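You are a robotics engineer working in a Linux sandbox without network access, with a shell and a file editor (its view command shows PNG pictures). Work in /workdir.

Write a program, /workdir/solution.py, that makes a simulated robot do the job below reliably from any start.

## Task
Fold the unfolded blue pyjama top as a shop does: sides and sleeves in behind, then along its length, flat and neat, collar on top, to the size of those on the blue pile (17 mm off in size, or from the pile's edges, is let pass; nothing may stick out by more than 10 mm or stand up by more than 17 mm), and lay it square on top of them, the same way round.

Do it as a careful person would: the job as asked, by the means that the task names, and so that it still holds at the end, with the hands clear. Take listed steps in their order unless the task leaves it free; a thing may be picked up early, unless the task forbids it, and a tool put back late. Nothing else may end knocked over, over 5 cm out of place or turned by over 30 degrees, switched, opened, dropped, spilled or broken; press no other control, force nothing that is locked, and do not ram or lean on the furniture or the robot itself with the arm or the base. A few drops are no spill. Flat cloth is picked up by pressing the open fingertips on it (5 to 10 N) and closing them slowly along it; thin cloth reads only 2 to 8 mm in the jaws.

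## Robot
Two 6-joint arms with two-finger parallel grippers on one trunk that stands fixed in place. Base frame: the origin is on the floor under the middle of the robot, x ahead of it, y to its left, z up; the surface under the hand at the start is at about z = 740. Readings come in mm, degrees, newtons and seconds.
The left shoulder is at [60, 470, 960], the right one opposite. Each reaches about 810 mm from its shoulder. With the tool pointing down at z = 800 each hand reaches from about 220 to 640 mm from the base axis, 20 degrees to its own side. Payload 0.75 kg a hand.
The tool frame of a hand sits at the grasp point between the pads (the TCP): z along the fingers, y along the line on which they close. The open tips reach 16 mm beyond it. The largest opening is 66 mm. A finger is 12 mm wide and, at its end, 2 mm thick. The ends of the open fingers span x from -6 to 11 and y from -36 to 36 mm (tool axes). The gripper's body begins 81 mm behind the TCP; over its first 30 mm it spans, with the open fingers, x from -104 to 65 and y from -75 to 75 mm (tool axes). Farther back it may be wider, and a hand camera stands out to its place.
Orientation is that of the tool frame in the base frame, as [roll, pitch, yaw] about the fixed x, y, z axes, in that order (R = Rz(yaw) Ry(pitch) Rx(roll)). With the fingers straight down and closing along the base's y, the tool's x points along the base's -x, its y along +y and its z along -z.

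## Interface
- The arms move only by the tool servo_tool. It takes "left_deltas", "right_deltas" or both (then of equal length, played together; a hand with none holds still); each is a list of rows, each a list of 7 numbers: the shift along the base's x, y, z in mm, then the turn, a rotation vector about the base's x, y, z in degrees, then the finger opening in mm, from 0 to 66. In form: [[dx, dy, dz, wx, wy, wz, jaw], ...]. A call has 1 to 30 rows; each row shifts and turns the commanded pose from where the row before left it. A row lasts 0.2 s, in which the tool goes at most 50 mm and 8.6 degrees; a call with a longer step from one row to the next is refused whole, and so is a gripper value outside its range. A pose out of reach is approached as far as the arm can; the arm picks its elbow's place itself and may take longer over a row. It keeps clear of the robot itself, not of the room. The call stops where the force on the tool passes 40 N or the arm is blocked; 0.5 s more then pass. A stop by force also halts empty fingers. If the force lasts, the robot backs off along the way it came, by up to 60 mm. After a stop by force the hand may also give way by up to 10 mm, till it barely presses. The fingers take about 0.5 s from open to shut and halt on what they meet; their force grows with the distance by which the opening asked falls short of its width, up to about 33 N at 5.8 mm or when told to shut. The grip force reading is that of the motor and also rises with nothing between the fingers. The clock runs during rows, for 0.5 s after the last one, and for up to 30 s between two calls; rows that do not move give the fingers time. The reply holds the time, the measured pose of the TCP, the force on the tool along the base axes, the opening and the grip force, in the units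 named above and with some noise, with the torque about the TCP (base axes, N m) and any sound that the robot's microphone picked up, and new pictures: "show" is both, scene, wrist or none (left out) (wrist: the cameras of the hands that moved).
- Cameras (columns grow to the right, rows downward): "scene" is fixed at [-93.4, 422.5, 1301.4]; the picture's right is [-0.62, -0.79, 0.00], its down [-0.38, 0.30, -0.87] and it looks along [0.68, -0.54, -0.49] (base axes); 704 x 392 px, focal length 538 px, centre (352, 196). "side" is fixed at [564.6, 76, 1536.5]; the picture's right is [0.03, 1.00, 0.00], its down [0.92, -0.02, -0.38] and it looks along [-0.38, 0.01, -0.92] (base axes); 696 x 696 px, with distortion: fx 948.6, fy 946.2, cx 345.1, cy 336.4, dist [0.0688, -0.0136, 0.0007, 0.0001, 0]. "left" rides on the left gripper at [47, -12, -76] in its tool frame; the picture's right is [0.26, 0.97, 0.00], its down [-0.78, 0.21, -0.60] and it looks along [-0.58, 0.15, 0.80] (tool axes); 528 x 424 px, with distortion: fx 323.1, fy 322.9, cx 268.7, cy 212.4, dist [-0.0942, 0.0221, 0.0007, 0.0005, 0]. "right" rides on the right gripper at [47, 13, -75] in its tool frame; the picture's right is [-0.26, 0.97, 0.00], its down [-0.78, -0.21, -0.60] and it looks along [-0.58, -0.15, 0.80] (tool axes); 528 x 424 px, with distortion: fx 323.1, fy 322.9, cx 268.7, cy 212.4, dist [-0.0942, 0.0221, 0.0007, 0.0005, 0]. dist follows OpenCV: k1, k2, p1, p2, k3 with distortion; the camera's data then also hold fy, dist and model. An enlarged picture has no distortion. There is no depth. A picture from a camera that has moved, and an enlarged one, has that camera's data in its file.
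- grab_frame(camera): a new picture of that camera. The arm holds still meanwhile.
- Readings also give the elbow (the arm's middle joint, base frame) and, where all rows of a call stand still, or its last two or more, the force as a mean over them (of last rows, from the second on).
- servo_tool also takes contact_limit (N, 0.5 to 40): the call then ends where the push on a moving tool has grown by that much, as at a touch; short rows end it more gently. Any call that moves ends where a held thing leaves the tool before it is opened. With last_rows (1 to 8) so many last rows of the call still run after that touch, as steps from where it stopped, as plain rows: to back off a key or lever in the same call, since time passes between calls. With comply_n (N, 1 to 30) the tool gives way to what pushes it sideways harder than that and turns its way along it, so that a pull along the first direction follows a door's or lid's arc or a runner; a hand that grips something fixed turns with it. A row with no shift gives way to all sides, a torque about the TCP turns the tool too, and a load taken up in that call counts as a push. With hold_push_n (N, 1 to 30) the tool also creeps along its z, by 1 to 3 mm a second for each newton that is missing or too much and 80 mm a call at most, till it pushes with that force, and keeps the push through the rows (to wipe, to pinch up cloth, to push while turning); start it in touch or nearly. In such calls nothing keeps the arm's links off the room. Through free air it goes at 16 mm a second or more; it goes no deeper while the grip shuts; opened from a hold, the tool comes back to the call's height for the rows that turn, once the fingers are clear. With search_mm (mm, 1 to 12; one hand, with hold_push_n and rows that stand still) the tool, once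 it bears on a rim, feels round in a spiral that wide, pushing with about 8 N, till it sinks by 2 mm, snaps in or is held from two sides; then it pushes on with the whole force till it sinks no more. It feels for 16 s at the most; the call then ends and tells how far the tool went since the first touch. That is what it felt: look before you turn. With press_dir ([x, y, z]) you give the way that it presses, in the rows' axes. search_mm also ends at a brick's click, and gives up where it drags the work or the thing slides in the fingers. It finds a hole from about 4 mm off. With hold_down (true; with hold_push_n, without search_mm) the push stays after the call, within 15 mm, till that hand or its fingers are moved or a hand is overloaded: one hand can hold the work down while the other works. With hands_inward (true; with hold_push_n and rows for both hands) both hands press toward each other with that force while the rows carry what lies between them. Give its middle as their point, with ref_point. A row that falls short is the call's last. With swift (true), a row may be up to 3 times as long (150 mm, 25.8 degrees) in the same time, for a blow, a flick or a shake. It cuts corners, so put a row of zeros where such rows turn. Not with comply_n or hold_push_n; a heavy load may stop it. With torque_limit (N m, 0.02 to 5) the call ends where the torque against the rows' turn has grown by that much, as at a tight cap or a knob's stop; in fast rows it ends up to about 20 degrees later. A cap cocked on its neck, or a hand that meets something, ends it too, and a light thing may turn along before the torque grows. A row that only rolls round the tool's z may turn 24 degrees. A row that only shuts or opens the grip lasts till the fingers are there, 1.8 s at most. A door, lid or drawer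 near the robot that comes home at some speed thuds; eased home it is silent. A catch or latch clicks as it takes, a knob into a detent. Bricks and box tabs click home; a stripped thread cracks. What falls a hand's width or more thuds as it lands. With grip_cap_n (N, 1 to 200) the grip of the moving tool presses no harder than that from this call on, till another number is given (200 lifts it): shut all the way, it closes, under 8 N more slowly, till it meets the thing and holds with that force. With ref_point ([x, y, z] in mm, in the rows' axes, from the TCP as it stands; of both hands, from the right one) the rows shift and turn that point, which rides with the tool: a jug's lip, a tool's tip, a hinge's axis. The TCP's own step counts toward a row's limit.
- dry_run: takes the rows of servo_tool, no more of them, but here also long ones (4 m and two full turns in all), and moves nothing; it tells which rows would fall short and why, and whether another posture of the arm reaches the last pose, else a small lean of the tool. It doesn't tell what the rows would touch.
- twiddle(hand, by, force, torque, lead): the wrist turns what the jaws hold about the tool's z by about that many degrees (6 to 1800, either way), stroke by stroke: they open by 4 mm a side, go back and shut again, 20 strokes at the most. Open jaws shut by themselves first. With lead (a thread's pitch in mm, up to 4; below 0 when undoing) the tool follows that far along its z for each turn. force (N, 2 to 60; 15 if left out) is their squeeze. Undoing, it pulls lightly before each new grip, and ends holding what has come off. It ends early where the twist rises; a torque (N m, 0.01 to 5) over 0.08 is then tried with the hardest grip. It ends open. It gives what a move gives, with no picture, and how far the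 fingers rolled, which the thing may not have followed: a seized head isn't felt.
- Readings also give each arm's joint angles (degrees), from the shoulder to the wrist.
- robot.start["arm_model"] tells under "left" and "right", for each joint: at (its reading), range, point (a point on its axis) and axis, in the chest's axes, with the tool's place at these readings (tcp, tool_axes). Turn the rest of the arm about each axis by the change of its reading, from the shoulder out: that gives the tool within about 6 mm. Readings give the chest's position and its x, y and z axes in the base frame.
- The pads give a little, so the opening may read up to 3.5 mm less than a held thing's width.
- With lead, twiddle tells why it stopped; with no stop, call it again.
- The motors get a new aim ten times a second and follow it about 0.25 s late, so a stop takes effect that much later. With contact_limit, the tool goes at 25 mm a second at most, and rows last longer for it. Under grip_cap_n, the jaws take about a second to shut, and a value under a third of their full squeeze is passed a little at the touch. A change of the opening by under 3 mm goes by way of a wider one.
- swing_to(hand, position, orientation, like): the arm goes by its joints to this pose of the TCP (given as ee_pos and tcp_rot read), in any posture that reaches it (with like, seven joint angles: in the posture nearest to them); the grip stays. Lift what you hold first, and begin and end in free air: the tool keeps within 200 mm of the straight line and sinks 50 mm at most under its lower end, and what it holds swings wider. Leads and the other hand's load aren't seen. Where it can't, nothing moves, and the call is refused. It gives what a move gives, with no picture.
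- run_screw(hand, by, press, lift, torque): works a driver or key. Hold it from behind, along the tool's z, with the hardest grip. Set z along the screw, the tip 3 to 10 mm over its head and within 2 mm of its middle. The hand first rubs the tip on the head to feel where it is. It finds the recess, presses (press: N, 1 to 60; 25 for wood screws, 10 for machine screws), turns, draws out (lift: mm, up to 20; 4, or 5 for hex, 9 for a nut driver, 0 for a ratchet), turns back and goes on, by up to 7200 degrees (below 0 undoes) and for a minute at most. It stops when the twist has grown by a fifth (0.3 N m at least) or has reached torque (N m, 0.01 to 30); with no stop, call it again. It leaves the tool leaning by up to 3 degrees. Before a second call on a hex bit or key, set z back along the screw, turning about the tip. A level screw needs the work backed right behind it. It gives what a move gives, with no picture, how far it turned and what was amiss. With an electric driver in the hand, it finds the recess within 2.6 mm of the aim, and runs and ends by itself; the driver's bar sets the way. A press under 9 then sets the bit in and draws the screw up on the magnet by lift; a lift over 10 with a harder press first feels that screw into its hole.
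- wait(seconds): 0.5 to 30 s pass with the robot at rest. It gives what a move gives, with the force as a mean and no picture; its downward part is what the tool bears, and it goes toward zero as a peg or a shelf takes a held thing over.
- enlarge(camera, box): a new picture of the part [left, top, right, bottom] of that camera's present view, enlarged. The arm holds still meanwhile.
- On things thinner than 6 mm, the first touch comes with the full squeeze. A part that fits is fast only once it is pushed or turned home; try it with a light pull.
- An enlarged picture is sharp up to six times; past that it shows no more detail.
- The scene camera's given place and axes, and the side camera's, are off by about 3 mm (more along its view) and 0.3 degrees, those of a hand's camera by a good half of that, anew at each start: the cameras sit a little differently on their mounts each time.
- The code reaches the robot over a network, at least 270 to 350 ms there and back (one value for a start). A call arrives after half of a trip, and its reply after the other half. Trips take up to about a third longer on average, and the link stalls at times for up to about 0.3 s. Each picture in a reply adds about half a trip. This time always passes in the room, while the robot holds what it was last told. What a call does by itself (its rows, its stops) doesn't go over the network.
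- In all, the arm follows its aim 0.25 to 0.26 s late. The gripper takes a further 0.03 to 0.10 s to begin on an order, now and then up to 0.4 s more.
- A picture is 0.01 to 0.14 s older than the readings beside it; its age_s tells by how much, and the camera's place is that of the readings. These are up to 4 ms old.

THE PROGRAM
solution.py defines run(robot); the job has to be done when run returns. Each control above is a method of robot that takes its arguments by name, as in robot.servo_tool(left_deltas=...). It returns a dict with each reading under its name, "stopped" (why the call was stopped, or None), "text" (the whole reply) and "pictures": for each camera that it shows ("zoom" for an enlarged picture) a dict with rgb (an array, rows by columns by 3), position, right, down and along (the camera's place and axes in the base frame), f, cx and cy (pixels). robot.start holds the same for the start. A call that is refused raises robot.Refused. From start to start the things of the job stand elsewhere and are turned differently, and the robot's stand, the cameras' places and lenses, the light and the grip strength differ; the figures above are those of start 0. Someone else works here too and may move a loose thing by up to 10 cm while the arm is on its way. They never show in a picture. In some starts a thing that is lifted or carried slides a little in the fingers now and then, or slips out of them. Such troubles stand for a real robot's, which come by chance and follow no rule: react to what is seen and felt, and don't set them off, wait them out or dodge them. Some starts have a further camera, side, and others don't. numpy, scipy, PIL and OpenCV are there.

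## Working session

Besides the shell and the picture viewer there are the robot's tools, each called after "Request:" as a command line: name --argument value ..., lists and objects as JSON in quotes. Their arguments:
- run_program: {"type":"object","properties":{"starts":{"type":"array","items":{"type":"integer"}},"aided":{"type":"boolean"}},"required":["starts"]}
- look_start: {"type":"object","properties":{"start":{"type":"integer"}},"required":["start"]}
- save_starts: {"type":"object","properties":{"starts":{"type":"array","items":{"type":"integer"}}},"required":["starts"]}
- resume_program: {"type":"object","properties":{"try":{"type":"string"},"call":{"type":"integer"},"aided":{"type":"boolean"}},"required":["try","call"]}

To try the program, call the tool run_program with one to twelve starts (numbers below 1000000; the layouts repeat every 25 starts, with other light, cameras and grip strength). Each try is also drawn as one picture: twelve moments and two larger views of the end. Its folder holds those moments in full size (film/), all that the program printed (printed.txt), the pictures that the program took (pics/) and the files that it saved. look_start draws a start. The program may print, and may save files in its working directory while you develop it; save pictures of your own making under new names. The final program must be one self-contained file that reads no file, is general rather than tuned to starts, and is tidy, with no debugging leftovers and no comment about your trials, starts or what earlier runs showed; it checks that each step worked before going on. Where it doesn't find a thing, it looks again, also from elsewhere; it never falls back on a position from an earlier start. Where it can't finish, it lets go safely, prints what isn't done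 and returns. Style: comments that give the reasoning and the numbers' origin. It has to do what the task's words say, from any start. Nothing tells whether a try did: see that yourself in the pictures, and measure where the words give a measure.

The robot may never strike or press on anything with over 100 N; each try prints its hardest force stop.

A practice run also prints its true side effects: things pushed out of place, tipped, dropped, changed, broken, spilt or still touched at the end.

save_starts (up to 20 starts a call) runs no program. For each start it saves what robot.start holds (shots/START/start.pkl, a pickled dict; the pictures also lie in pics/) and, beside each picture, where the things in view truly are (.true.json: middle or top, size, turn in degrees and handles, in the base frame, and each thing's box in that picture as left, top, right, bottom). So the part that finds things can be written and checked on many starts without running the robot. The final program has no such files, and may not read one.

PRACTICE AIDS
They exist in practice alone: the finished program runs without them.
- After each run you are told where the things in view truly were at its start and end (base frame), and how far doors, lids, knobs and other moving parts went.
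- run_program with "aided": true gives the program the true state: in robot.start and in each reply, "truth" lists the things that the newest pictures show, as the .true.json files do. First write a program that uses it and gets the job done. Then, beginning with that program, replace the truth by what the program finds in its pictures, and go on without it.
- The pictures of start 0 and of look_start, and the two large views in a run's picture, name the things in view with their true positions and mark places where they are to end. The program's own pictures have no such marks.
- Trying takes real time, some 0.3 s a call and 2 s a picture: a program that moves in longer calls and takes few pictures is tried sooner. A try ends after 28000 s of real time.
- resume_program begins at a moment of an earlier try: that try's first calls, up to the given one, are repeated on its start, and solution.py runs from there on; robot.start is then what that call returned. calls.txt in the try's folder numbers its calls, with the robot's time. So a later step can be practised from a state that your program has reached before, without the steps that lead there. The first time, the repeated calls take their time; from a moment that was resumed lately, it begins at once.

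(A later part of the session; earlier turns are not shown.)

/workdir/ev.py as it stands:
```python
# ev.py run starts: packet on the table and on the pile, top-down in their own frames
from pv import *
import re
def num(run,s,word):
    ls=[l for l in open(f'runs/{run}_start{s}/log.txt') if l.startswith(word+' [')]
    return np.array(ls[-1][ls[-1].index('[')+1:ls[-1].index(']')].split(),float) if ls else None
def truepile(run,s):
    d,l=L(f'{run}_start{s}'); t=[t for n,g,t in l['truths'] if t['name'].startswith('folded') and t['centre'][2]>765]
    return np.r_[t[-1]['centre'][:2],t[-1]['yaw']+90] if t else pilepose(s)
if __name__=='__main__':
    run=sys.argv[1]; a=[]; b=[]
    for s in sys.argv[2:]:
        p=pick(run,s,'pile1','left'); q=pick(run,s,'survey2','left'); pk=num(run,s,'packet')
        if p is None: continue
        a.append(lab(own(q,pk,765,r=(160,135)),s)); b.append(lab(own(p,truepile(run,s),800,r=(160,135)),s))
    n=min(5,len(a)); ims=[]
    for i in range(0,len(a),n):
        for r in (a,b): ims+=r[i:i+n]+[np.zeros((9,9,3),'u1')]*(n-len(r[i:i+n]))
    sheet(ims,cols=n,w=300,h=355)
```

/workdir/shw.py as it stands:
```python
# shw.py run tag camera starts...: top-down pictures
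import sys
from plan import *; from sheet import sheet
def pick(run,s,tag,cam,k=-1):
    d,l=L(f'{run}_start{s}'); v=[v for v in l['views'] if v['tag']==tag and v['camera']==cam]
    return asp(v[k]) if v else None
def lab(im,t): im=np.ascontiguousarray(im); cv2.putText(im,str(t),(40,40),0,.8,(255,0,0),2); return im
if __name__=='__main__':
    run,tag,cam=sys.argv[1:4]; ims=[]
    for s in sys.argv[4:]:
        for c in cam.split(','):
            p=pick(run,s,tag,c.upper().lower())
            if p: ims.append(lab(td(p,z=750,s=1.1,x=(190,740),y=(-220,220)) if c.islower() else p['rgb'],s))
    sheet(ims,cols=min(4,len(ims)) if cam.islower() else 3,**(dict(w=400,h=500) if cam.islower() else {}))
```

```bash
cd /workdir; ls runs/018_start400/film runs/018_start400/pics | head -60; for s in 400 401 402 414 420 416 419; do echo $s; grep -A1 -E "close_on (down|close)|carry" runs/018_start$s/log.txt | tail -14 | grep -v '^--' | cut -c1-170; done
```

```text
runs/018_start400/film:
00_0s.png
01_11s.png
02_23s.png
03_42s.png
04_56s.png
05_67s.png
06_79s.png
07_89s.png
08_101s.png
09_124s.png
10_134s.png
11_147s.png

runs/018_start400/pics:
000_left.json
000_left.png
000_right.json
000_right.png
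000_scene.json
000_scene.png
000_side.json
000_side.png
001_left.json
001_left.png
001_right.json
001_right.png
002_left.json
002_left.png
002_right.json
002_right.png
004_left.json
004_left.png
004_right.json
004_right.png
005_left.json
005_left.png
011_left.json
011_left.png
011_right.json
011_right.png
011_scene.json
011_scene.png
012_side.json
012_side.png
014_left.json
014_left.png
014_right.json
014_right.png
018_left.json
018_left.png
018_right.json
018_right.png
022_left.json
022_left.png
026_left.json
026_left.png
038_left.json
038_left.png
038_right.json
400
   truth [[530, 43, 748], [527, -107, 745], [479, 13, 758], [492, -33, 745]] neck [572.0, -27.0, 742.0] top 774.0 open 0.27
#51 119.1s rt851 close_on close | l [484.1  25.2 747.8] e=[  6.6 -30.   -1.7] F=[-6.1  6.1 11. ] gap=7.4
   truth [[529, 36, 750], [528, -109, 745], [487, 10, 748], [496, -39, 746]] neck [574.0, -23.0, 742.0] top 781.0 open 0.26
#52 121.1s rt875 carry hang | l [477.3  42.3 807.1] e=[-0.1  3.3 -7.4] F=[ 5.8 -5.5 -1.2] gap=6.6
   truth [[523, 53, 803], [534, -78, 745], [481, 28, 798], [495, -7, 748]] neck [573.0, 9.0, 766.0] top 839.0 open 0.24
#53 124.2s rt916 carry bring | l [383.3 399.5 876.6] e=[5.  3.1 7. ] F=[ 2.6 -0.4 -2.2] gap=6.6
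   truth [[425, 422, 872], [453, 357, 745], [390, 385, 867], [404, 389, 793]] neck [479.0, 412.0, 827.0] top 909.0 open 0.16
#54 127.3s rt949 carry lay3 | l [362.  547.9 805.5] e=[-0.4  0.3  1.9] F=[ 0.5 -0.9  1.4] gap=6.6
   truth [[413, 558, 801], [448, 414, 788], [372, 531, 801], [395, 477, 787]] neck [464.0, 518.0, 783.0] top 840.0 open 0.26
#55 129.4s rt966 carry open3 | l [359.9 568.  805.8] e=[-0.4  0.6  2.2] F=[-3.4 -0.5  0.4] gap=50.4
   truth [[413, 562, 787], [448, 414, 788], [372, 528, 800], [395, 476, 787]] neck [465.0, 517.0, 783.0] top 829.0 open 0.28
#56 130.9s rt972 carry open3 | l [360.5 581.2 873.1] e=[ 1.4  1.8 -0.5] F=[-0.2  0.1 -1.8] gap=50.4
#57 133.5s rt975 look_down_on pile1 | l [ 358.1  452.2 1123.3] e=[ 5.  -1.8  3.3] F=[-4.1  0.8 -3.5] gap=65.9
401
   truth [[527, 27, 747], [528, -137, 745], [480, -27, 757], [503, -18, 744]] neck [576.0, -58.0, 742.0] top 778.0 open 0.3
#51 116.2s rt848 close_on close | l [480.9  -0.2 749.3] e=[  7.3 -29.3  -2.9] F=[-5.9  6.8 11. ] gap=7.0
   truth [[524, 17, 750], [529, -138, 745], [487, -31, 755], [509, -26, 744]] neck [578.0, -60.0, 742.0] top 776.0 open 0.28
#52 118.1s rt872 carry hang | l [475.3  16.  805.4] e=[-0.6  2.7 -9.9] F=[ 5.  -5.2 -1.8] gap=6.5
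   truth [[517, 34, 800], [533, -114, 745], [486, -14, 782], [505, 6, 775]] neck [573.0, -26.0, 755.0] top 831.0 open 0.26
#53 121.0s rt907 carry bring | l [365.6 328.6 863.8] e=[-1.9  1.7  8.5] F=[ 3.  -1.1 -1.2] gap=6.5
   truth [[395, 361, 858], [458, 282, 745], [382, 328, 811], [395, 332, 833]] neck [453.0, 357.0, 793.0] top 890.0 open 0.21
#54 124.1s rt946 carry lay3 | l [301.6 468.4 808.3] e=[-6.6  1.6  4. ] F=[1.4 0.2 1.7] gap=6.5
   truth [[340, 495, 803], [429, 360, 787], [343, 432, 787], [339, 460, 786]] neck [419.0, 457.0, 783.0] top 835.0 open 0.28
#55 126.2s rt966 carry open3 | l [295.  486.2 808. ] e=[-5.4  1.   3.8] F=[-1.2 -1.  -0.4] gap=49.4
   truth [[338, 507, 786], [427, 367, 787], [343, 440, 787], [340, 465, 786]] neck [420.0, 463.0, 783.0] top 829.0 open 0.3
#56 127.7s rt970 carry open3 | l [296.1 494.7 877.8] e=[ 0.5 -1.6  3.5] F=[ 0.1 -0.2 -3. ] gap=49.4
#57 130.2s rt973 look_down_on pile1 | l [ 340.3  365.7 1114.2] e=[13.7 -9.  -5.8] F=[-3.9  1.5 -3.3] gap=65.5
402
#44 101.2s rt696 close_on press | l [471.7  57.1 749.7] e=[-0.7 -0.  -5.1] F=[-4.1  4.8 11. ] gap=60.2
#45 103.5s rt729 close_on close | l [477.7  28.2 746. ] e=[  6.  -28.9  -3.7] F=[-1.9  3.8 11.3] gap=9.0
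   truth [[529, 43, 750], [526, -114, 745], [518, -73, 752], [491, 36, 770]] neck [566.0, -33.0, 742.0] top 784.0 open 0.27
#46 105.4s rt751 carry hang | l [473.8  45.8 803.4] e=[ 1.6  2.6 -9.9] F=[ 4.8 -3.8 -2.4] gap=8.0
   truth [[526, 60, 791], [531, -90, 745], [520, -49, 752], [489, 55, 825]] neck [563.0, 0.0, 758.0] top 837.0 open 0.25
#47 108.2s rt788 carry bring | l [308.4 329.1 894.5] e=[ 2.  -0.6  6.2] F=[ 0.1  0.5 -2.6] gap=7.7
   truth [[360, 334, 869], [350, 250, 747], [348, 276, 772], [328, 333, 913]] neck [388.0, 294.0, 826.0] top 927.0 open 0.17
#48 111.3s rt838 carry lay3 | l [365.7 464.6 805.3] e=[-4.9 -2.8  3. ] F=[-2.6 -0.6  1.1] gap=8.0
   truth [[416, 441, 788], [369, 279, 783], [363, 299, 788], [386, 469, 824]] neck [432.0, 374.0, 783.0] top 837.0 open 0.29
#49 113.3s rt865 carry open3 | l [374.3 483.6 805.3] e=[-4.8 -2.   3. ] F=[-3.2 -1.3  1.2] gap=50.6
   truth [[417, 441, 788], [369, 279, 783], [363, 298, 788], [391, 478, 809]] neck [433.0, 373.0, 783.0] top 831.0 open 0.3
#50 114.8s rt879 carry open3 | l [382.8 493.3 872.6] e=[-1.3 -3.2  0.3] F=[ 0.5  0.4 -1.7] gap=50.6
#51 117.2s rt882 look_down_on pile1 | l [ 320.4  388.7 1121. ] e=[ 5.9 -3.4  1. ] F=[-3.   0.8 -2.6] gap=65.9
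414
   truth [[542, 27, 747], [535, -142, 746], [519, -108, 746], [499, -6, 748]] neck [563.0, -50.0, 745.0] top 783.0 open 0.29
#45 102.7s rt697 close_on close | l [474.4  -6.5 748.6] e=[  6.8 -32.3  -2.8] F=[-3.7  4.6 12.1] gap=8.8
   truth [[539, 19, 750], [534, -147, 746], [520, -112, 745], [504, -14, 743]] neck [568.0, -56.0, 742.0] top 788.0 open 0.26
#46 104.5s rt725 carry hang | l [467.4   8.3 801.8] e=[  1.2   0.1 -11.7] F=[ 5.2 -4.8 -1.4] gap=7.7
   truth [[531, 32, 796], [537, -129, 746], [521, -95, 746], [499, 6, 785]] neck [566.0, -34.0, 765.0] top 835.0 open 0.25
#47 107.1s rt758 carry bring | l [362.7 282.  879.1] e=[ 0.2  2.2 10.6] F=[ 3.4 -2.2 -1.3] gap=7.7
   truth [[414, 319, 868], [449, 221, 747], [427, 249, 754], [394, 281, 864]] neck [461.0, 288.0, 827.0] top 913.0 open 0.18
#48 110.1s rt806 carry lay3 | l [345.6 432.9 806.8] e=[-6.4  1.4  4.3] F=[ 1.5 -1.1  2.2] gap=7.7
   truth [[407, 457, 800], [441, 288, 789], [419, 318, 787], [377, 431, 793]] neck [452.0, 400.0, 783.0] top 842.0 open 0.26
#49 112.1s rt832 carry open3 | l [345.4 450.3 806.6] e=[-5.2 -1.1  4.1] F=[-2.1 -1.2  1.5] gap=49.9
   truth [[408, 459, 785], [441, 288, 789], [419, 318, 787], [377, 430, 787]] neck [452.0, 399.0, 783.0] top 837.0 open 0.27
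#50 113.7s rt844 carry open3 | l [351.9 461.2 873.7] e=[ 2.2 -2.1  1.2] F=[ 0.1 -0.9 -2.7] gap=49.9
   truth [[408, 459, 785], [441, 288, 789], [419, 318, 787], [376, 430, 787]] neck [452.0, 399.0, 783.0] top 837.0 open 0.27
420
   truth [[532, 39, 746], [509, -108, 748], [472, 29, 762], [506, 16, 745]] neck [553.0, -23.0, 742.0] top 793.0 open 0.26
#45 103.5s rt707 close_on close | l [470.4  27.4 744.8] e=[  6.5 -26.9  -4.1] F=[-4.6  6.7 10.4] gap=7.8
   truth [[533, 30, 746], [508, -114, 747], [478, 17, 747], [511, 2, 745]] neck [559.0, -31.0, 742.0] top 793.0 open 0.25
#46 105.4s rt726 carry hang | l [463.6  42.5 810.8] e=[-3.   2.9 -4.2] F=[ 5.  -3.8 -2.3] gap=6.5
   truth [[518, 61, 785], [515, -78, 747], [472, 34, 805], [502, 34, 777]] neck [553.0, 11.0, 752.0] top 840.0 open 0.23
#47 108.0s rt757 carry bring | l [327.4 296.9 871.9] e=[-3.5 -0.7  1.9] F=[ 2.5 -1.1 -1.6] gap=6.5
   truth [[372, 328, 841], [387, 227, 745], [335, 288, 865], [364, 298, 835]] neck [402.0, 293.0, 793.0] top 900.0 open 0.18
#48 110.4s rt790 carry lay3 | l [334.3 445.7 805.8] e=[-4.5 -3.8  1.9] F=[ 1.2 -0.8  1.3] gap=6.5
   truth [[395, 443, 788], [391, 296, 787], [342, 435, 803], [374, 420, 789]] neck [430.0, 388.0, 783.0] top 835.0 open 0.26
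#49 112.4s rt815 carry open3 | l [337.1 467.3 807.2] e=[-2.7 -2.1  3.2] F=[-2.6 -1.7  0.2] gap=50.5
   truth [[395, 443, 788], [391, 296, 787], [342, 432, 804], [374, 419, 789]] neck [431.0, 387.0, 783.0] top 829.0 open 0.27
#50 113.9s rt824 carry open3 | l [340.1 478.6 876.4] e=[-0.3 -2.8  2.4] F=[-0.2  0.  -1.6] gap=50.5
#51 116.3s rt828 look_down_on pile1 | l [ 323.1  353.1 1119.7] e=[ 8.1 -5.5 -0.3] F=[-4.3  0.8 -3.9] gap=66.0
416
#44 103.8s rt722 close_on press | l [478.9  55.3 753.6] e=[ 0.3  3.7 -3.7] F=[-7.6  7.5 10. ] gap=66.0
#45 105.5s rt743 close_on close | l [485.1  22.2 749.5] e=[  6.2 -33.1  -4.1] F=[-4.4  6.6 11.5] gap=6.6
   truth [[545, 23, 746], [530, -102, 745], [511, 18, 751], [544, -36, 746]] neck [574.0, -24.0, 742.0] top 778.0 open 0.25
#46 107.4s rt770 carry hang | l [478.7  38.5 805.4] e=[ 0.1  3.8 -9.2] F=[ 5.4 -5.2 -2.5] gap=5.3
   truth [[546, 34, 747], [530, -98, 747], [510, 26, 774], [541, -18, 746]] neck [564.0, 1.0, 759.0] top 834.0 open 0.24
#47 110.5s rt807 carry bring | l [314.1 384.4 901.6] e=[ 2.7 -0.  12. ] F=[ 0.  -0.5 -2.1] gap=5.3
   truth [[428, 286, 757], [317, 192, 746], [386, 308, 763], [360, 383, 799]] neck [402.0, 372.0, 842.0] top 930.0 open 0.24
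#48 113.6s rt844 carry lay3 | l [355.5 530.3 801. ] e=[-5.4  2.1 -2.6] F=[-2.9 -2.4  2.3] gap=5.6
   truth [[412, 318, 754], [283, 258, 745], [388, 341, 792], [374, 430, 782]] neck [429.0, 448.0, 784.0] top 832.0 open 0.33
#49 115.6s rt867 carry open3 | l [362.4 549.2 801.4] e=[-5.1  2.1 -2.2] F=[-3.3 -2.4  0.2] gap=50.5
   truth [[412, 319, 753], [283, 258, 745], [387, 340, 791], [374, 430, 782]] neck [429.0, 448.0, 787.0] top 819.0 open 0.34
#50 117.1s rt877 carry open3 | l [370.5 560.1 871. ] e=[-0.8  1.7 -2.6] F=[ 0.2 -0.3 -2.8] gap=50.5
#51 119.6s rt880 look_down_on pile1 | l [ 325.6  446.4 1119.2] e=[12.6 -1.  -0.8] F=[-3.5  0.  -3. ] gap=66.0
419
   truth [[533, 7, 746], [509, -132, 751], [493, 16, 766], [524, 25, 752]] neck [575.0, -45.0, 742.0] top 775.0 open 0.28
#45 102.5s rt704 close_on close | l [486.9  -2.7 748.4] e=[  4.2 -31.4  -0.4] F=[-4.9  6.9 12.3] gap=7.8
   truth [[538, 1, 745], [510, -132, 750], [498, -1, 755], [526, 17, 757]] neck [578.0, -47.0, 742.0] top 781.0 open 0.27
#46 104.4s rt747 carry hang | l [481.6  13.7 801.2] e=[ -1.9   1.5 -13.9] F=[ 5.5 -6.8 -1.1] gap=7.5
   truth [[539, 9, 747], [510, -128, 752], [493, 16, 808], [516, 39, 797]] neck [568.0, -16.0, 747.0] top 830.0 open 0.26
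#47 107.0s rt777 carry bring | l [391.9 294.4 864.3] e=[-4.1  4.9  9.2] F=[ 3.1 -0.2 -1.3] gap=7.5
   truth [[503, 269, 762], [406, 83, 751], [402, 296, 870], [425, 320, 860]] neck [479.0, 297.0, 806.0] top 893.0 open 0.27
#48 109.3s rt809 carry lay3 | l [407.4 438.  809.7] e=[-1.8 -3.   5.6] F=[ 0.4 -0.5  2. ] gap=7.5
   truth [[493, 269, 749], [371, 155, 748], [416, 440, 815], [439, 463, 803]] neck [504.0, 407.0, 783.0] top 838.0 open 0.32
#49 111.3s rt834 carry open3 | l [409.3 457.1 809.6] e=[-1.7 -3.7  5.5] F=[-3.2 -0.1  0.9] gap=49.8
   truth [[493, 269, 749], [371, 156, 748], [414, 448, 808], [439, 470, 783]] neck [504.0, 407.0, 783.0] top 823.0 open 0.33
#50 112.8s rt839 carry open3 | l [415.8 469.2 876.5] e=[ 3.7 -3.6  2.4] F=[-0.3 -0.2 -1.9] gap=49.8
#51 115.2s rt843 look_down_on pile1 | l [ 396.5  340.2 1120.5] e=[ 14.2 -10.7   0.5] F=[-4.9  2.1 -3.7] gap=65.8
```

```bash
cd /workdir; cat mos.py; python3 mos.py 018 survey1 400 401 402 412 416 419 420 414; for s in 400 412 419; do grep -B1 -A0 "survey survey1" runs/018_start$s/log.txt | cut -c1-200;  grep "truth" runs/018_start$s/log.txt | sed -n '1p;8,22p' | cut -c1-150; done
```

```text
# mos.py: top-down mosaic from all views of a tag (cloth wins over black)
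from shw import *
def mosaic(run,s,tag,x=(190,740),y=(-170,170),z=752,sc=1.,cams=('side','left','right'),k=-1):
    d,l=L(f'{run}_start{s}'); vs=[v for v in l['views'] if v['tag']==tag]
    if not vs: return None
    out=None
    for c in cams:
        w=[v for v in vs if v['camera']==c]
        if not w: continue
        im=td(asp(w[k]),z=z,s=sc,x=x,y=y); ok=cv2.erode((cv2.GaussianBlur(im,(0,0),2).max(2)>62).astype('u1'),np.ones((5,5),'u1'))>0
        if out is None: out,have=im.copy(),ok
        else: out[ok&~have]=im[ok&~have]; have|=ok
    return out
if __name__=='__main__':
    run,tag=sys.argv[1:3]; ims=[]
    for s in sys.argv[3:]:
        m=mosaic(run,s,tag,cams=('left','right','side'))
        if m is not None: ims.append(lab(m,s))
    sheet(ims,cols=min(6,len(ims)),w=300,h=485)
   truth [[688, 48, 753], [688, -106, 749], [347, 30, 758], [347, -71, 758]] neck [271.0, -20.0, 742.0] top 773.0 open 0.5
#29 67.2s rt458 survey survey1 | l [ 330.   190.  1018.9] e=[-0.  -0.  -1.1] F=[-0.5  0.8 -3.4] gap=65.6 | r [ 333.3 -187.6 1023.7] e=[3.3 2.4 3.7] F=[-0.8 -0.8 -2.6] gap=65.9
   truth [[648, 240, 742], [684, -91, 742], [349, -214, 743], [295, 288, 743]] neck [234.0, 27.0, 742.0] top 748.0 open 1.0
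   truth [[701, 140, 742], [696, -193, 742], [357, -256, 741], [366, 214, 741]] neck [272.0, -21.0, 742.0] top 756.0 open 1.0
   truth [[701, 140, 742], [696, -193, 742], [357, -256, 741], [369, 197, 741]] neck [272.0, -21.0, 742.0] top 754.0 open 1.0
   truth [[701, 140, 742], [702, -128, 749], [365, 2, 797], [369, 196, 741]] neck [272.0, -20.0, 742.0] top 805.0 open 0.81
   truth [[701, 139, 742], [688, -106, 750], [340, 29, 756], [369, 196, 741]] neck [272.0, -20.0, 742.0] top 767.0 open 0.76
   truth [[701, 139, 742], [688, -107, 749], [347, 36, 755], [370, 195, 741]] neck [272.0, -20.0, 742.0] top 767.0 open 0.76
   truth [[701, 139, 742], [688, -107, 749], [352, 38, 758], [370, 195, 741]] neck [272.0, -20.0, 742.0] top 767.0 open 0.76
   truth [[702, 69, 746], [688, -107, 749], [349, 27, 758], [367, -42, 797]] neck [272.0, -20.0, 742.0] top 811.0 open 0.54
   truth [[688, 47, 754], [688, -106, 749], [346, 27, 758], [342, -68, 756]] neck [271.0, -20.0, 742.0] top 775.0 open 0.49
   truth [[688, 48, 753], [688, -106, 749], [347, 30, 758], [345, -70, 756]] neck [271.0, -20.0, 742.0] top 774.0 open 0.5
   truth [[688, 48, 753], [688, -106, 749], [347, 30, 758], [347, -71, 758]] neck [271.0, -20.0, 742.0] top 773.0 open 0.5
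   truth [[688, 48, 753], [688, -106, 749], [347, 30, 757], [347, -71, 758]] neck [271.0, -20.0, 742.0] top 773.0 open 0.5
   truth [[688, 48, 753], [688, -106, 749], [346, 31, 756], [347, -71, 758]] neck [271.0, -20.0, 742.0] top 773.0 open 0.5
   truth [[681, 46, 751], [678, -106, 747], [344, 33, 756], [346, -72, 757]] neck [274.0, -21.0, 750.0] top 771.0 open 0.47
   truth [[531, 44, 752], [527, -108, 747], [236, 35, 843], [244, -61, 854]] neck [180.0, -17.0, 897.0] top 909.0 open 0.41
   truth [[531, 44, 750], [526, -108, 746], [477, 13, 762], [491, -33, 745]] neck [485.0, -37.0, 793.0] top 818.0 open 0.23
   truth [[685, 24, 749], [684, -99, 756], [354, 27, 760], [343, -90, 767]] neck [272.0, -26.0, 742.0] top 768.0 open 0.46
#23 52.9s rt340 survey survey1 | l [ 332.6  187.6 1019.7] e=[ 2.6 -2.4 -0.3] F=[ 0.6  0.3 -2.6] gap=66.0 | r [ 333.5 -190.5 1022.1] e=[ 3.5 -0.5  2.1] F=[-2.5 -0.8 -2.7] gap=66.0
   truth [[626, 163, 742], [654, -169, 742], [315, -284, 743], [273, 219, 743]] neck [207.0, -40.0, 742.0] top 748.0 open 1.0
   truth [[700, 133, 742], [684, -97, 758], [339, 21, 759], [372, 197, 746]] neck [273.0, -26.0, 742.0] top 770.0 open 0.74
   truth [[700, 133, 742], [684, -99, 756], [354, 33, 758], [372, 197, 746]] neck [273.0, -26.0, 742.0] top 766.0 open 0.75
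   truth [[700, 133, 742], [684, -99, 756], [354, 32, 760], [372, 197, 746]] neck [273.0, -26.0, 742.0] top 766.0 open 0.75
   truth [[699, 53, 747], [684, -99, 756], [354, 27, 761], [362, -57, 805]] neck [273.0, -26.0, 742.0] top 812.0 open 0.51
   truth [[685, 23, 751], [684, -99, 756], [354, 25, 761], [335, -80, 762]] neck [272.0, -26.0, 742.0] top 781.0 open 0.45
   truth [[685, 24, 749], [684, -99, 756], [354, 26, 760], [335, -83, 762]] neck [272.0, -26.0, 742.0] top 769.0 open 0.45
   truth [[685, 24, 749], [684, -99, 756], [354, 27, 760], [343, -90, 767]] neck [272.0, -26.0, 742.0] top 768.0 open 0.46
   truth [[685, 24, 749], [684, -99, 756], [354, 27, 759], [343, -90, 766]] neck [272.0, -26.0, 742.0] top 767.0 open 0.46
   truth [[685, 24, 749], [684, -99, 756], [353, 28, 758], [343, -90, 766]] neck [272.0, -26.0, 742.0] top 767.0 open 0.46
   truth [[677, 22, 746], [673, -100, 755], [349, 28, 760], [342, -91, 764]] neck [274.0, -25.0, 742.0] top 768.0 open 0.45
   truth [[524, 14, 746], [514, -108, 755], [239, 32, 841], [247, -76, 855]] neck [184.0, -14.0, 898.0] top 913.0 open 0.37
   truth [[524, 14, 746], [514, -108, 755], [239, 32, 842], [247, -76, 855]] neck [185.0, -14.0, 899.0] top 913.0 open 0.37
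   truth [[524, 13, 745], [512, -112, 751], [485, 28, 765], [480, 43, 752]] neck [482.0, -37.0, 809.0] top 822.0 open 0.22
   truth [[524, 13, 744], [509, -109, 748], [486, 25, 764], [480, 39, 750]] neck [484.0, -39.0, 788.0] top 799.0 open 0.22
   truth [[524, 13, 744], [510, -108, 751], [486, 27, 766], [480, 42, 752]] neck [490.0, -37.0, 778.0] top 798.0 open 0.23
   truth [[687, 28, 747], [685, -118, 754], [348, 9, 752], [349, -113, 761]] neck [270.0, -58.0, 742.0] top 767.0 open 0.5
#23 53.9s rt339 survey survey1 | l [ 335.   189.5 1015. ] e=[ 5.  -0.5 -5. ] F=[ 0.2  0.5 -2.6] gap=66.0 | r [ 333.5 -187.1 1020.5] e=[3.5 2.9 0.5] F=[-0.7 -0.8 -2.7] gap=66.0
   truth [[645, 137, 742], [695, -192, 742], [365, -329, 743], [289, 170, 743]] neck [240.0, -93.0, 742.0] top 748.0 open 1.0
   truth [[689, 119, 742], [685, -118, 754], [350, 8, 756], [355, 176, 741]] neck [270.0, -58.0, 742.0] top 766.0 open 0.74
   truth [[697, 51, 747], [685, -118, 754], [349, 8, 753], [359, -79, 799]] neck [270.0, -58.0, 742.0] top 810.0 open 0.54
   truth [[688, 29, 747], [685, -118, 754], [348, 9, 753], [338, -106, 760]] neck [270.0, -58.0, 742.0] top 771.0 open 0.5
   truth [[687, 28, 747], [685, -118, 754], [348, 9, 752], [340, -105, 753]] neck [270.0, -58.0, 742.0] top 767.0 open 0.5
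   truth [[687, 28, 747], [685, -118, 754], [348, 9, 752], [349, -113, 761]] neck [270.0, -58.0, 742.0] top 767.0 open 0.5
   truth [[687, 28, 747], [685, -118, 754], [347, 10, 752], [348, -113, 761]] neck [270.0, -58.0, 742.0] top 767.0 open 0.5
   truth [[679, 26, 747], [675, -117, 754], [342, 9, 752], [348, -113, 760]] neck [271.0, -57.0, 744.0] top 766.0 open 0.48
   truth [[529, 12, 747], [518, -131, 753], [233, 8, 842], [238, -106, 846]] neck [180.0, -52.0, 898.0] top 914.0 open 0.41
   truth [[529, 12, 747], [518, -131, 753], [233, 8, 842], [239, -106, 846]] neck [180.0, -52.0, 898.0] top 914.0 open 0.41
   truth [[533, 8, 747], [509, -132, 751], [488, 19, 763], [526, 24, 754]] neck [468.0, -51.0, 797.0] top 824.0 open 0.23
   truth [[532, 7, 745], [509, -130, 752], [488, 17, 759], [526, 22, 750]] neck [473.0, -47.0, 787.0] top 803.0 open 0.23
   truth [[533, 7, 746], [509, -131, 751], [489, 18, 766], [526, 23, 751]] neck [485.0, -49.0, 785.0] top 809.0 open 0.24
   truth [[533, 7, 744], [509, -132, 751], [495, 16, 769], [525, 24, 751]] neck [563.0, -53.0, 772.0] top 786.0 open 0.26
   truth [[533, 7, 746], [509, -132, 751], [494, 16, 770], [525, 25, 752]] neck [575.0, -46.0, 742.0] top 778.0 open 0.28
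   truth [[533, 7, 746], [509, -132, 751], [493, 16, 766], [524, 25, 752]] neck [575.0, -45.0, 742.0] top 775.0 open 0.28
```

View /workdir/pics/a.png

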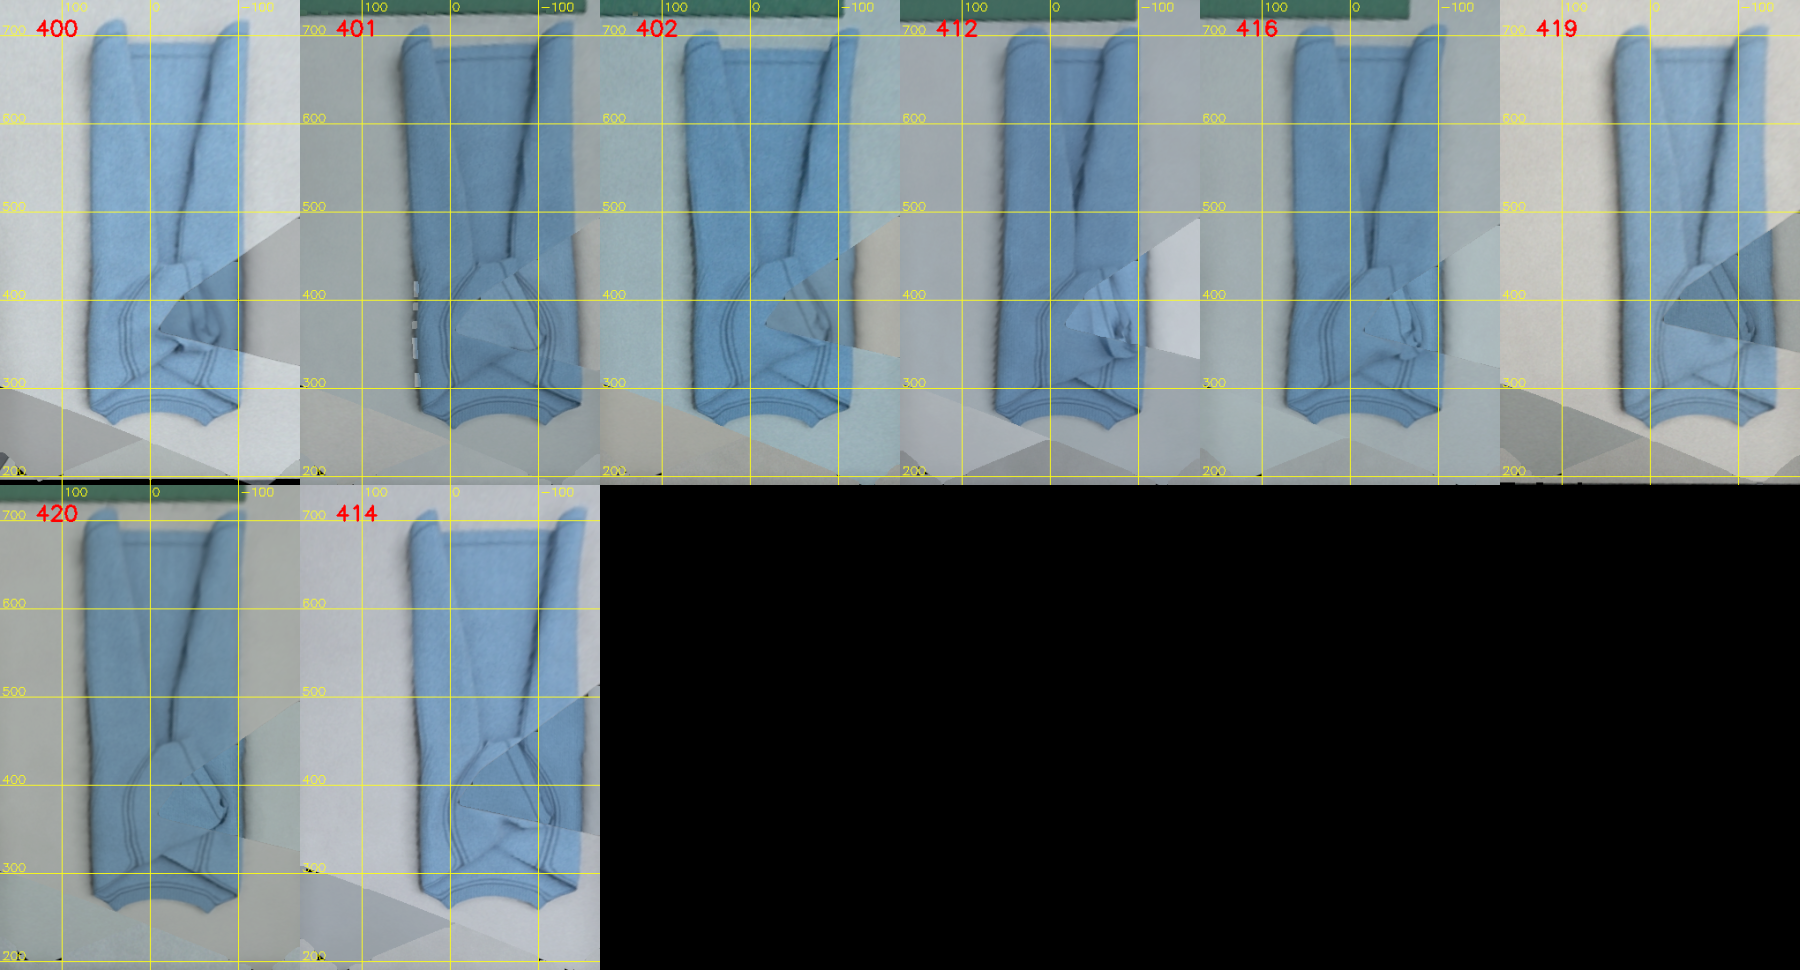

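View /workdir/runs/018_start400/film.png

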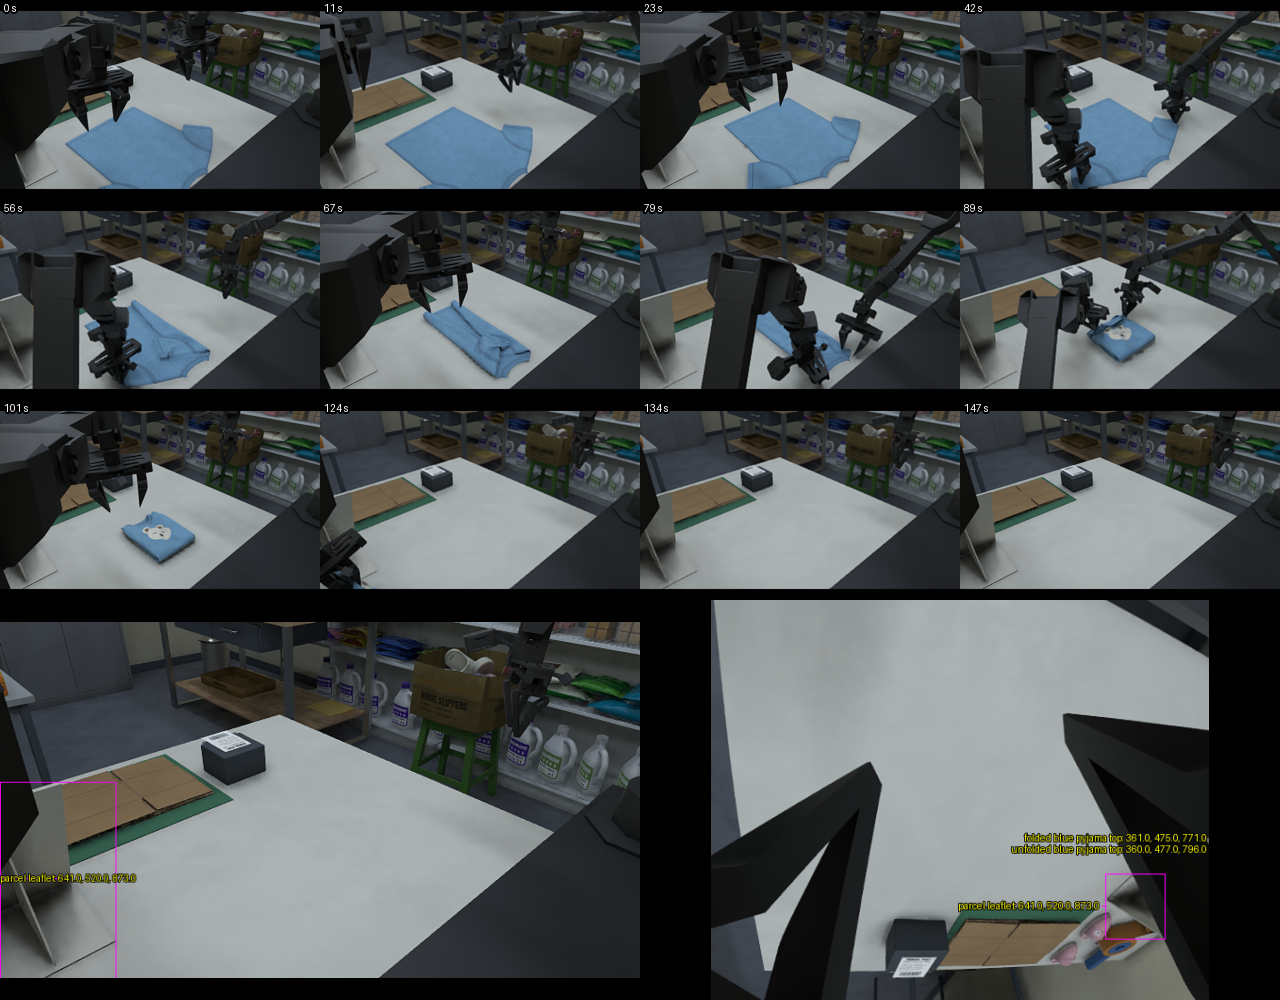

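```bash
cd /workdir; python3 st.py 017; grep -n "SLEEVE_BITE\|FOLD_V\|radius" runs/017_start300/solution.py | head; grep -A12 "^VAR" runs/017_start300/solution.py; diff <(sed -n '/^def take_sleeves/,/^def see_strip/p' runs/017_start300/solution.py) <(sed -n '/^def take_sleeves/,/^def see_strip/p' dev/p5_task.py); for r in 017 018; do for d in runs/${r}_start*; do echo $d $(grep -E "fold_side over" $d/log.txt | sed -n '2p;4p' | sed -E 's/.*\| ([lr]) (\[[^]]*\]) e=(\[[^]]*\]).*gap=(.*)/\1 \3 \4/'); done; done
```

```text
300 g 2.3,2.9 4.2,3.9 7.3 6.5 | st [-2 111 95 91 74 80 89] | pk 215x189 nk -11,-27 top 800 | pl [5 11 1 227 206] top 823 pile 33
301 g 2.4,1.0 2.4 2.4,2.1 3.5 3.1 | st [2 89 87 90 91 87 87] | pk 232x196 nk 26,14 top 785 | pl [5 4 0 231 180] top 837 pile 0
302 g 2.4,2.2 3.8,3.5 8.6 7.0 | st [0 87 83 86 94 88 92] | pk 230x186 nk 36,7 top 781 | pl [0 0 -2 230 197] top 832 pile 0
307 g 2.7,2.7 3.9,3.9 5.1 4.2 | st [1 100 93 88 96 85 84] | pk 235x190 nk 38,0 top 775 | pl [5 -4 -4 260 201] top 837 pile 0
310 g 2.6,2.6 4.4,3.3 4.0 3.9 | st [0 91 85 86 95 87 88] | pk 208x189 nk -43,7 top 810 | pl [4 5 -7 227 193] top 839 pile 0
314 g 2.6,2.6 3.9,4.2 4.7 4.4 | st [1 102 92 87 90 90 87] | pk 206x196 nk -41,-9 top 801 | pl [0 -7 -4 225 195] top 829 pile 0
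318 g 2.4,2.6 3.6,2.9 8.9 3.8 | st [-1 90 84 91 78 81 91] | pk 231x178 nk 38,-5 top 783 | pl [5 -7 -3 229 174] top 845 pile 0
320 g 1.9,2.2 pile 0 !! <run_path>.Trouble: a move was stopped: stopped in row 4 (left hand): the held thing left 
323 g 2.5,2.5 3.9,3.9 8.1 6.7 | st [-1 99 90 92 77 81 90] | pk 210x198 nk -11,-5 top 806 | pl [7 4 5 233 190] top 819 pile 12
324 g 2.2,2.2 4.1,3.0 4.4 4.1 | st [2 111 89 88 87 88 92] | pk 206x196 nk -60,-15 top 811 | pl [7 0 -6 233 186] top 835 pile 0
VAR={307:dict(T10,fold=True),
 318:dict(T0,fold=True,fbite=22,flean=8),
 324:dict(fold=True,fu=145,fH2=215),
 301:dict(T10,fold=True,fbite=38,fu=105),
 310:dict(fold=True,fz=80,fend=-20),
 314:dict(T0,fold=True,fz=56,fend=-5),
 300:dict(T10),
 320:dict(cH=110,cH1=80,way=[(-45,105),(0,90),(20,66)]),
 302:dict(T0,cu=-15),
 323:dict(cu=12,cH=105,cH1=70,way=[(-45,90),(0,75),(20,62)]),
}
def main(robot):
    rig=Rig(robot); rig.V0=rig.eyes.views(robot.start); v=dict(BASE,**VAR[robot.num])
1,3c1,6
< def take_sleeves(rig,pose,v):
<     T=rig.eyes.table; w=v['bite']+14; todo=list(rig.arms)
<     def grips(pose): return {a:(place_points([-337,a.side*(260-v['bite']),T],pose),heading(pose[2]+a.side*90),tool(pose[2],v['slean'],pose[2]-a.side*90)) for a in todo}
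---
> def take_sleeves(rig, top):
>     def pinch(arm, pose):
>         return Pinch(place_points([SLEEVE_U, arm.side * (260 - SLEEVE_BITE), rig.eyes.table], pose),
>                      heading(pose[2] + arm.side * 90), tool(pose[2]), SLEEVE_BITE + 14)
> 
>     empty = list(rig.arms)
5,30c8,43
<         g=grips(pose); SPY.tag='hover'; V=hover(rig,g,w,(90,40) if attempt==0 else (40,))
<         for a in todo:
<             use=np.zeros(21,bool); use[:6]=True; use=use if a.side>0 else np.r_[use[-2::-1],False]
<             n,sd,m=rig.eyes.fit([x for x in V if x.arm is a],top_outline,pose,[4,4,1,.01,.01],gates=(15,10,6,4),use=use)
<             SPY.say('  refit',grips(n)[a][0]-g[a][0],len(m)); g[a]=grips(n)[a]
<         pinch(rig,g,w)
<         todo=[a for a in todo if a.gap<(1.6 if attempt<2 else .8)]
<         if not todo: return
<         let_go(rig,{a:g[a] for a in todo},w)
<     raise Trouble('pinch failed')
< def fold_sides(rig,pose,v):
<     T=rig.eyes.table; gv=260-v['bite']-2
<     def at(pose,a,u,vv,z): return place_points([u,a.side*vv,T+z],pose)
<     for a in (rig.right,rig.left):
<         L=gv-v['vc']
<         def wp(s):
<             du=np.interp(s,[0,.2,.5,.8,1],[0,.3*v['bulge'],v['bulge'],v['bulge'],0])+np.interp(s,[.8,1],[0,v['du']])
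<             p=at(pose,a,-337+du,v['vc']+L*np.cos(np.pi*s),8+10*s+v['peak']*L*np.sin(np.pi*s)*(1-.3*abs(np.cos(np.pi*s))))
<             return (p,within_reach(a,p,tool(pose[2])),0)
<         SPY.tag='over'; rig.move({a:[wp(s) for s in v['ss']]},pace=40 if len(v['ss'])>5 else 150)
<         SPY.tag='over2'; rig.move({a:[wp(s) for s in (.9,1)]},pace=20,rest=1)
<         p,R=a.aim; d=heading(pose[2]-a.side*90)
<         SPY.tag='open'; rig.move({a:[(p+d*12,R,30)]},pace=6,rest=1,gain=0)
<         SPY.tag='up'; rig.move({a:[(p+d*14+UP*45,R,30),(P(330,a.side*220,900),tool(-a.side*35,10,-a.side*90),66)]},pace=40)
<     return pose
< def see_strip(rig,pose,V):
---
>         pinches = {arm: pinch(arm, top) for arm in empty}
>         views = hover(rig, pinches, (40,) if attempt else (90, 40))
>         for arm in empty:
>             use = np.arange(21) < 6 if arm.side > 0 else (np.arange(21) >= 14) & (np.arange(21) < 20)
>             near, _, matched = rig.eyes.fit([view for view in views if view.arm is arm], top_outline, top,
>                                             [4, 4, 1, 0.01, 0.01], gates=(15, 10, 6, 4), use=use)
>             say("  refit", pinch(arm, near).spot - pinches[arm].spot, len(matched))   #dev
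>             pinches[arm] = pinch(arm, near)
>         close_on(rig, pinches, 6.0)
>         empty = [arm for arm in empty if arm.gap < (1.95 if attempt < 2 else 0.8)]
>         if not empty:
>             return
>         let_go(rig, {arm: pinches[arm] for arm in empty})
>     raise Trouble("a sleeve could not be picked up")
> 
> 
> def fold_side(rig, arm, top):
>     radius = 260 - SLEEVE_BITE - 2 - FOLD_V
> 
>     def on_arc(share):
>         angle = np.pi * share
>         along = np.interp(share, [0, 0.2, 0.5, 0.8, 1], [0, 1.5, 5, 5, FOLD_DU])
>         height = 8 + 10 * share + 0.6 * radius * np.sin(angle) * (1 - 0.3 * abs(np.cos(angle)))
>         tip = place_points([SLEEVE_U + along, arm.side * (FOLD_V + radius * np.cos(angle)), rig.eyes.table + height], top)
>         return tip, tool(top[2]), 0.0
> 
>     mark("over")   #dev
>     rig.move({arm: [on_arc(share) for share in np.arange(1, 9) / 10]}, pace=40)
>     rig.move({arm: [on_arc(0.9), on_arc(1.0)]}, pace=20, rest=1)
>     (tip, axes), onward = arm.aim, heading(top[2] - arm.side * 90)
>     mark("open")   #dev
>     rig.move({arm: [(tip + 12 * onward, axes, 30.0)]}, pace=6, rest=1, gain=0)
>     rig.move({arm: [(tip + 14 * onward + 45 * UP, axes, 30.0), lookout(arm, y=220, z=900)]}, pace=40)
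> 
> 
> def see_strip(rig, top):
runs/017_start300
runs/017_start301
runs/017_start302
runs/017_start307
runs/017_start310
runs/017_start314
runs/017_start318
runs/017_start320
runs/017_start323
runs/017_start324
runs/018_start400 r [-2.2 1.4 0.2] 2.1 l [-0.7 0.3 -0.7] 2.6
runs/018_start401 r [-2.3 1.8 -0.7] 2.6 l [-0.5 2.4 -0.6] 2.3
runs/018_start402 r [ 1.3 -0.1 -0.5] 2.2 l [ 3.6 -0.4 -3.5] 2.2
runs/018_start407 r [-0.1 2.2 -0.4] 2.2 l [-0.2 -1.4 -0.5] 2.2
runs/018_start408 r [-0.6 1.9 -0.8] 2.5 l [-0.5 -1.6 -1.5] 2.3
runs/018_start412 r [-4.5 3.2 1.4] 2.0 l [-0.4 -3. -0.8] 2.3
runs/018_start414 r [ 1.6 2.7 -0.6] 2.9 l [4.3 1.5 0.1] 2.2
runs/018_start416 r [-1.7 1.9 -2.6] 2.3 l [-1.4 -1. 1. ] 2.3
runs/018_start419 r [-1.3 1.8 2.7] 2.0 l [ 1.8 -1. 1.7] 2.2
runs/018_start420 r [-2. 3.3 1.9] 2.0 l [ 1.5 -4.5 2.6] 1.8
```

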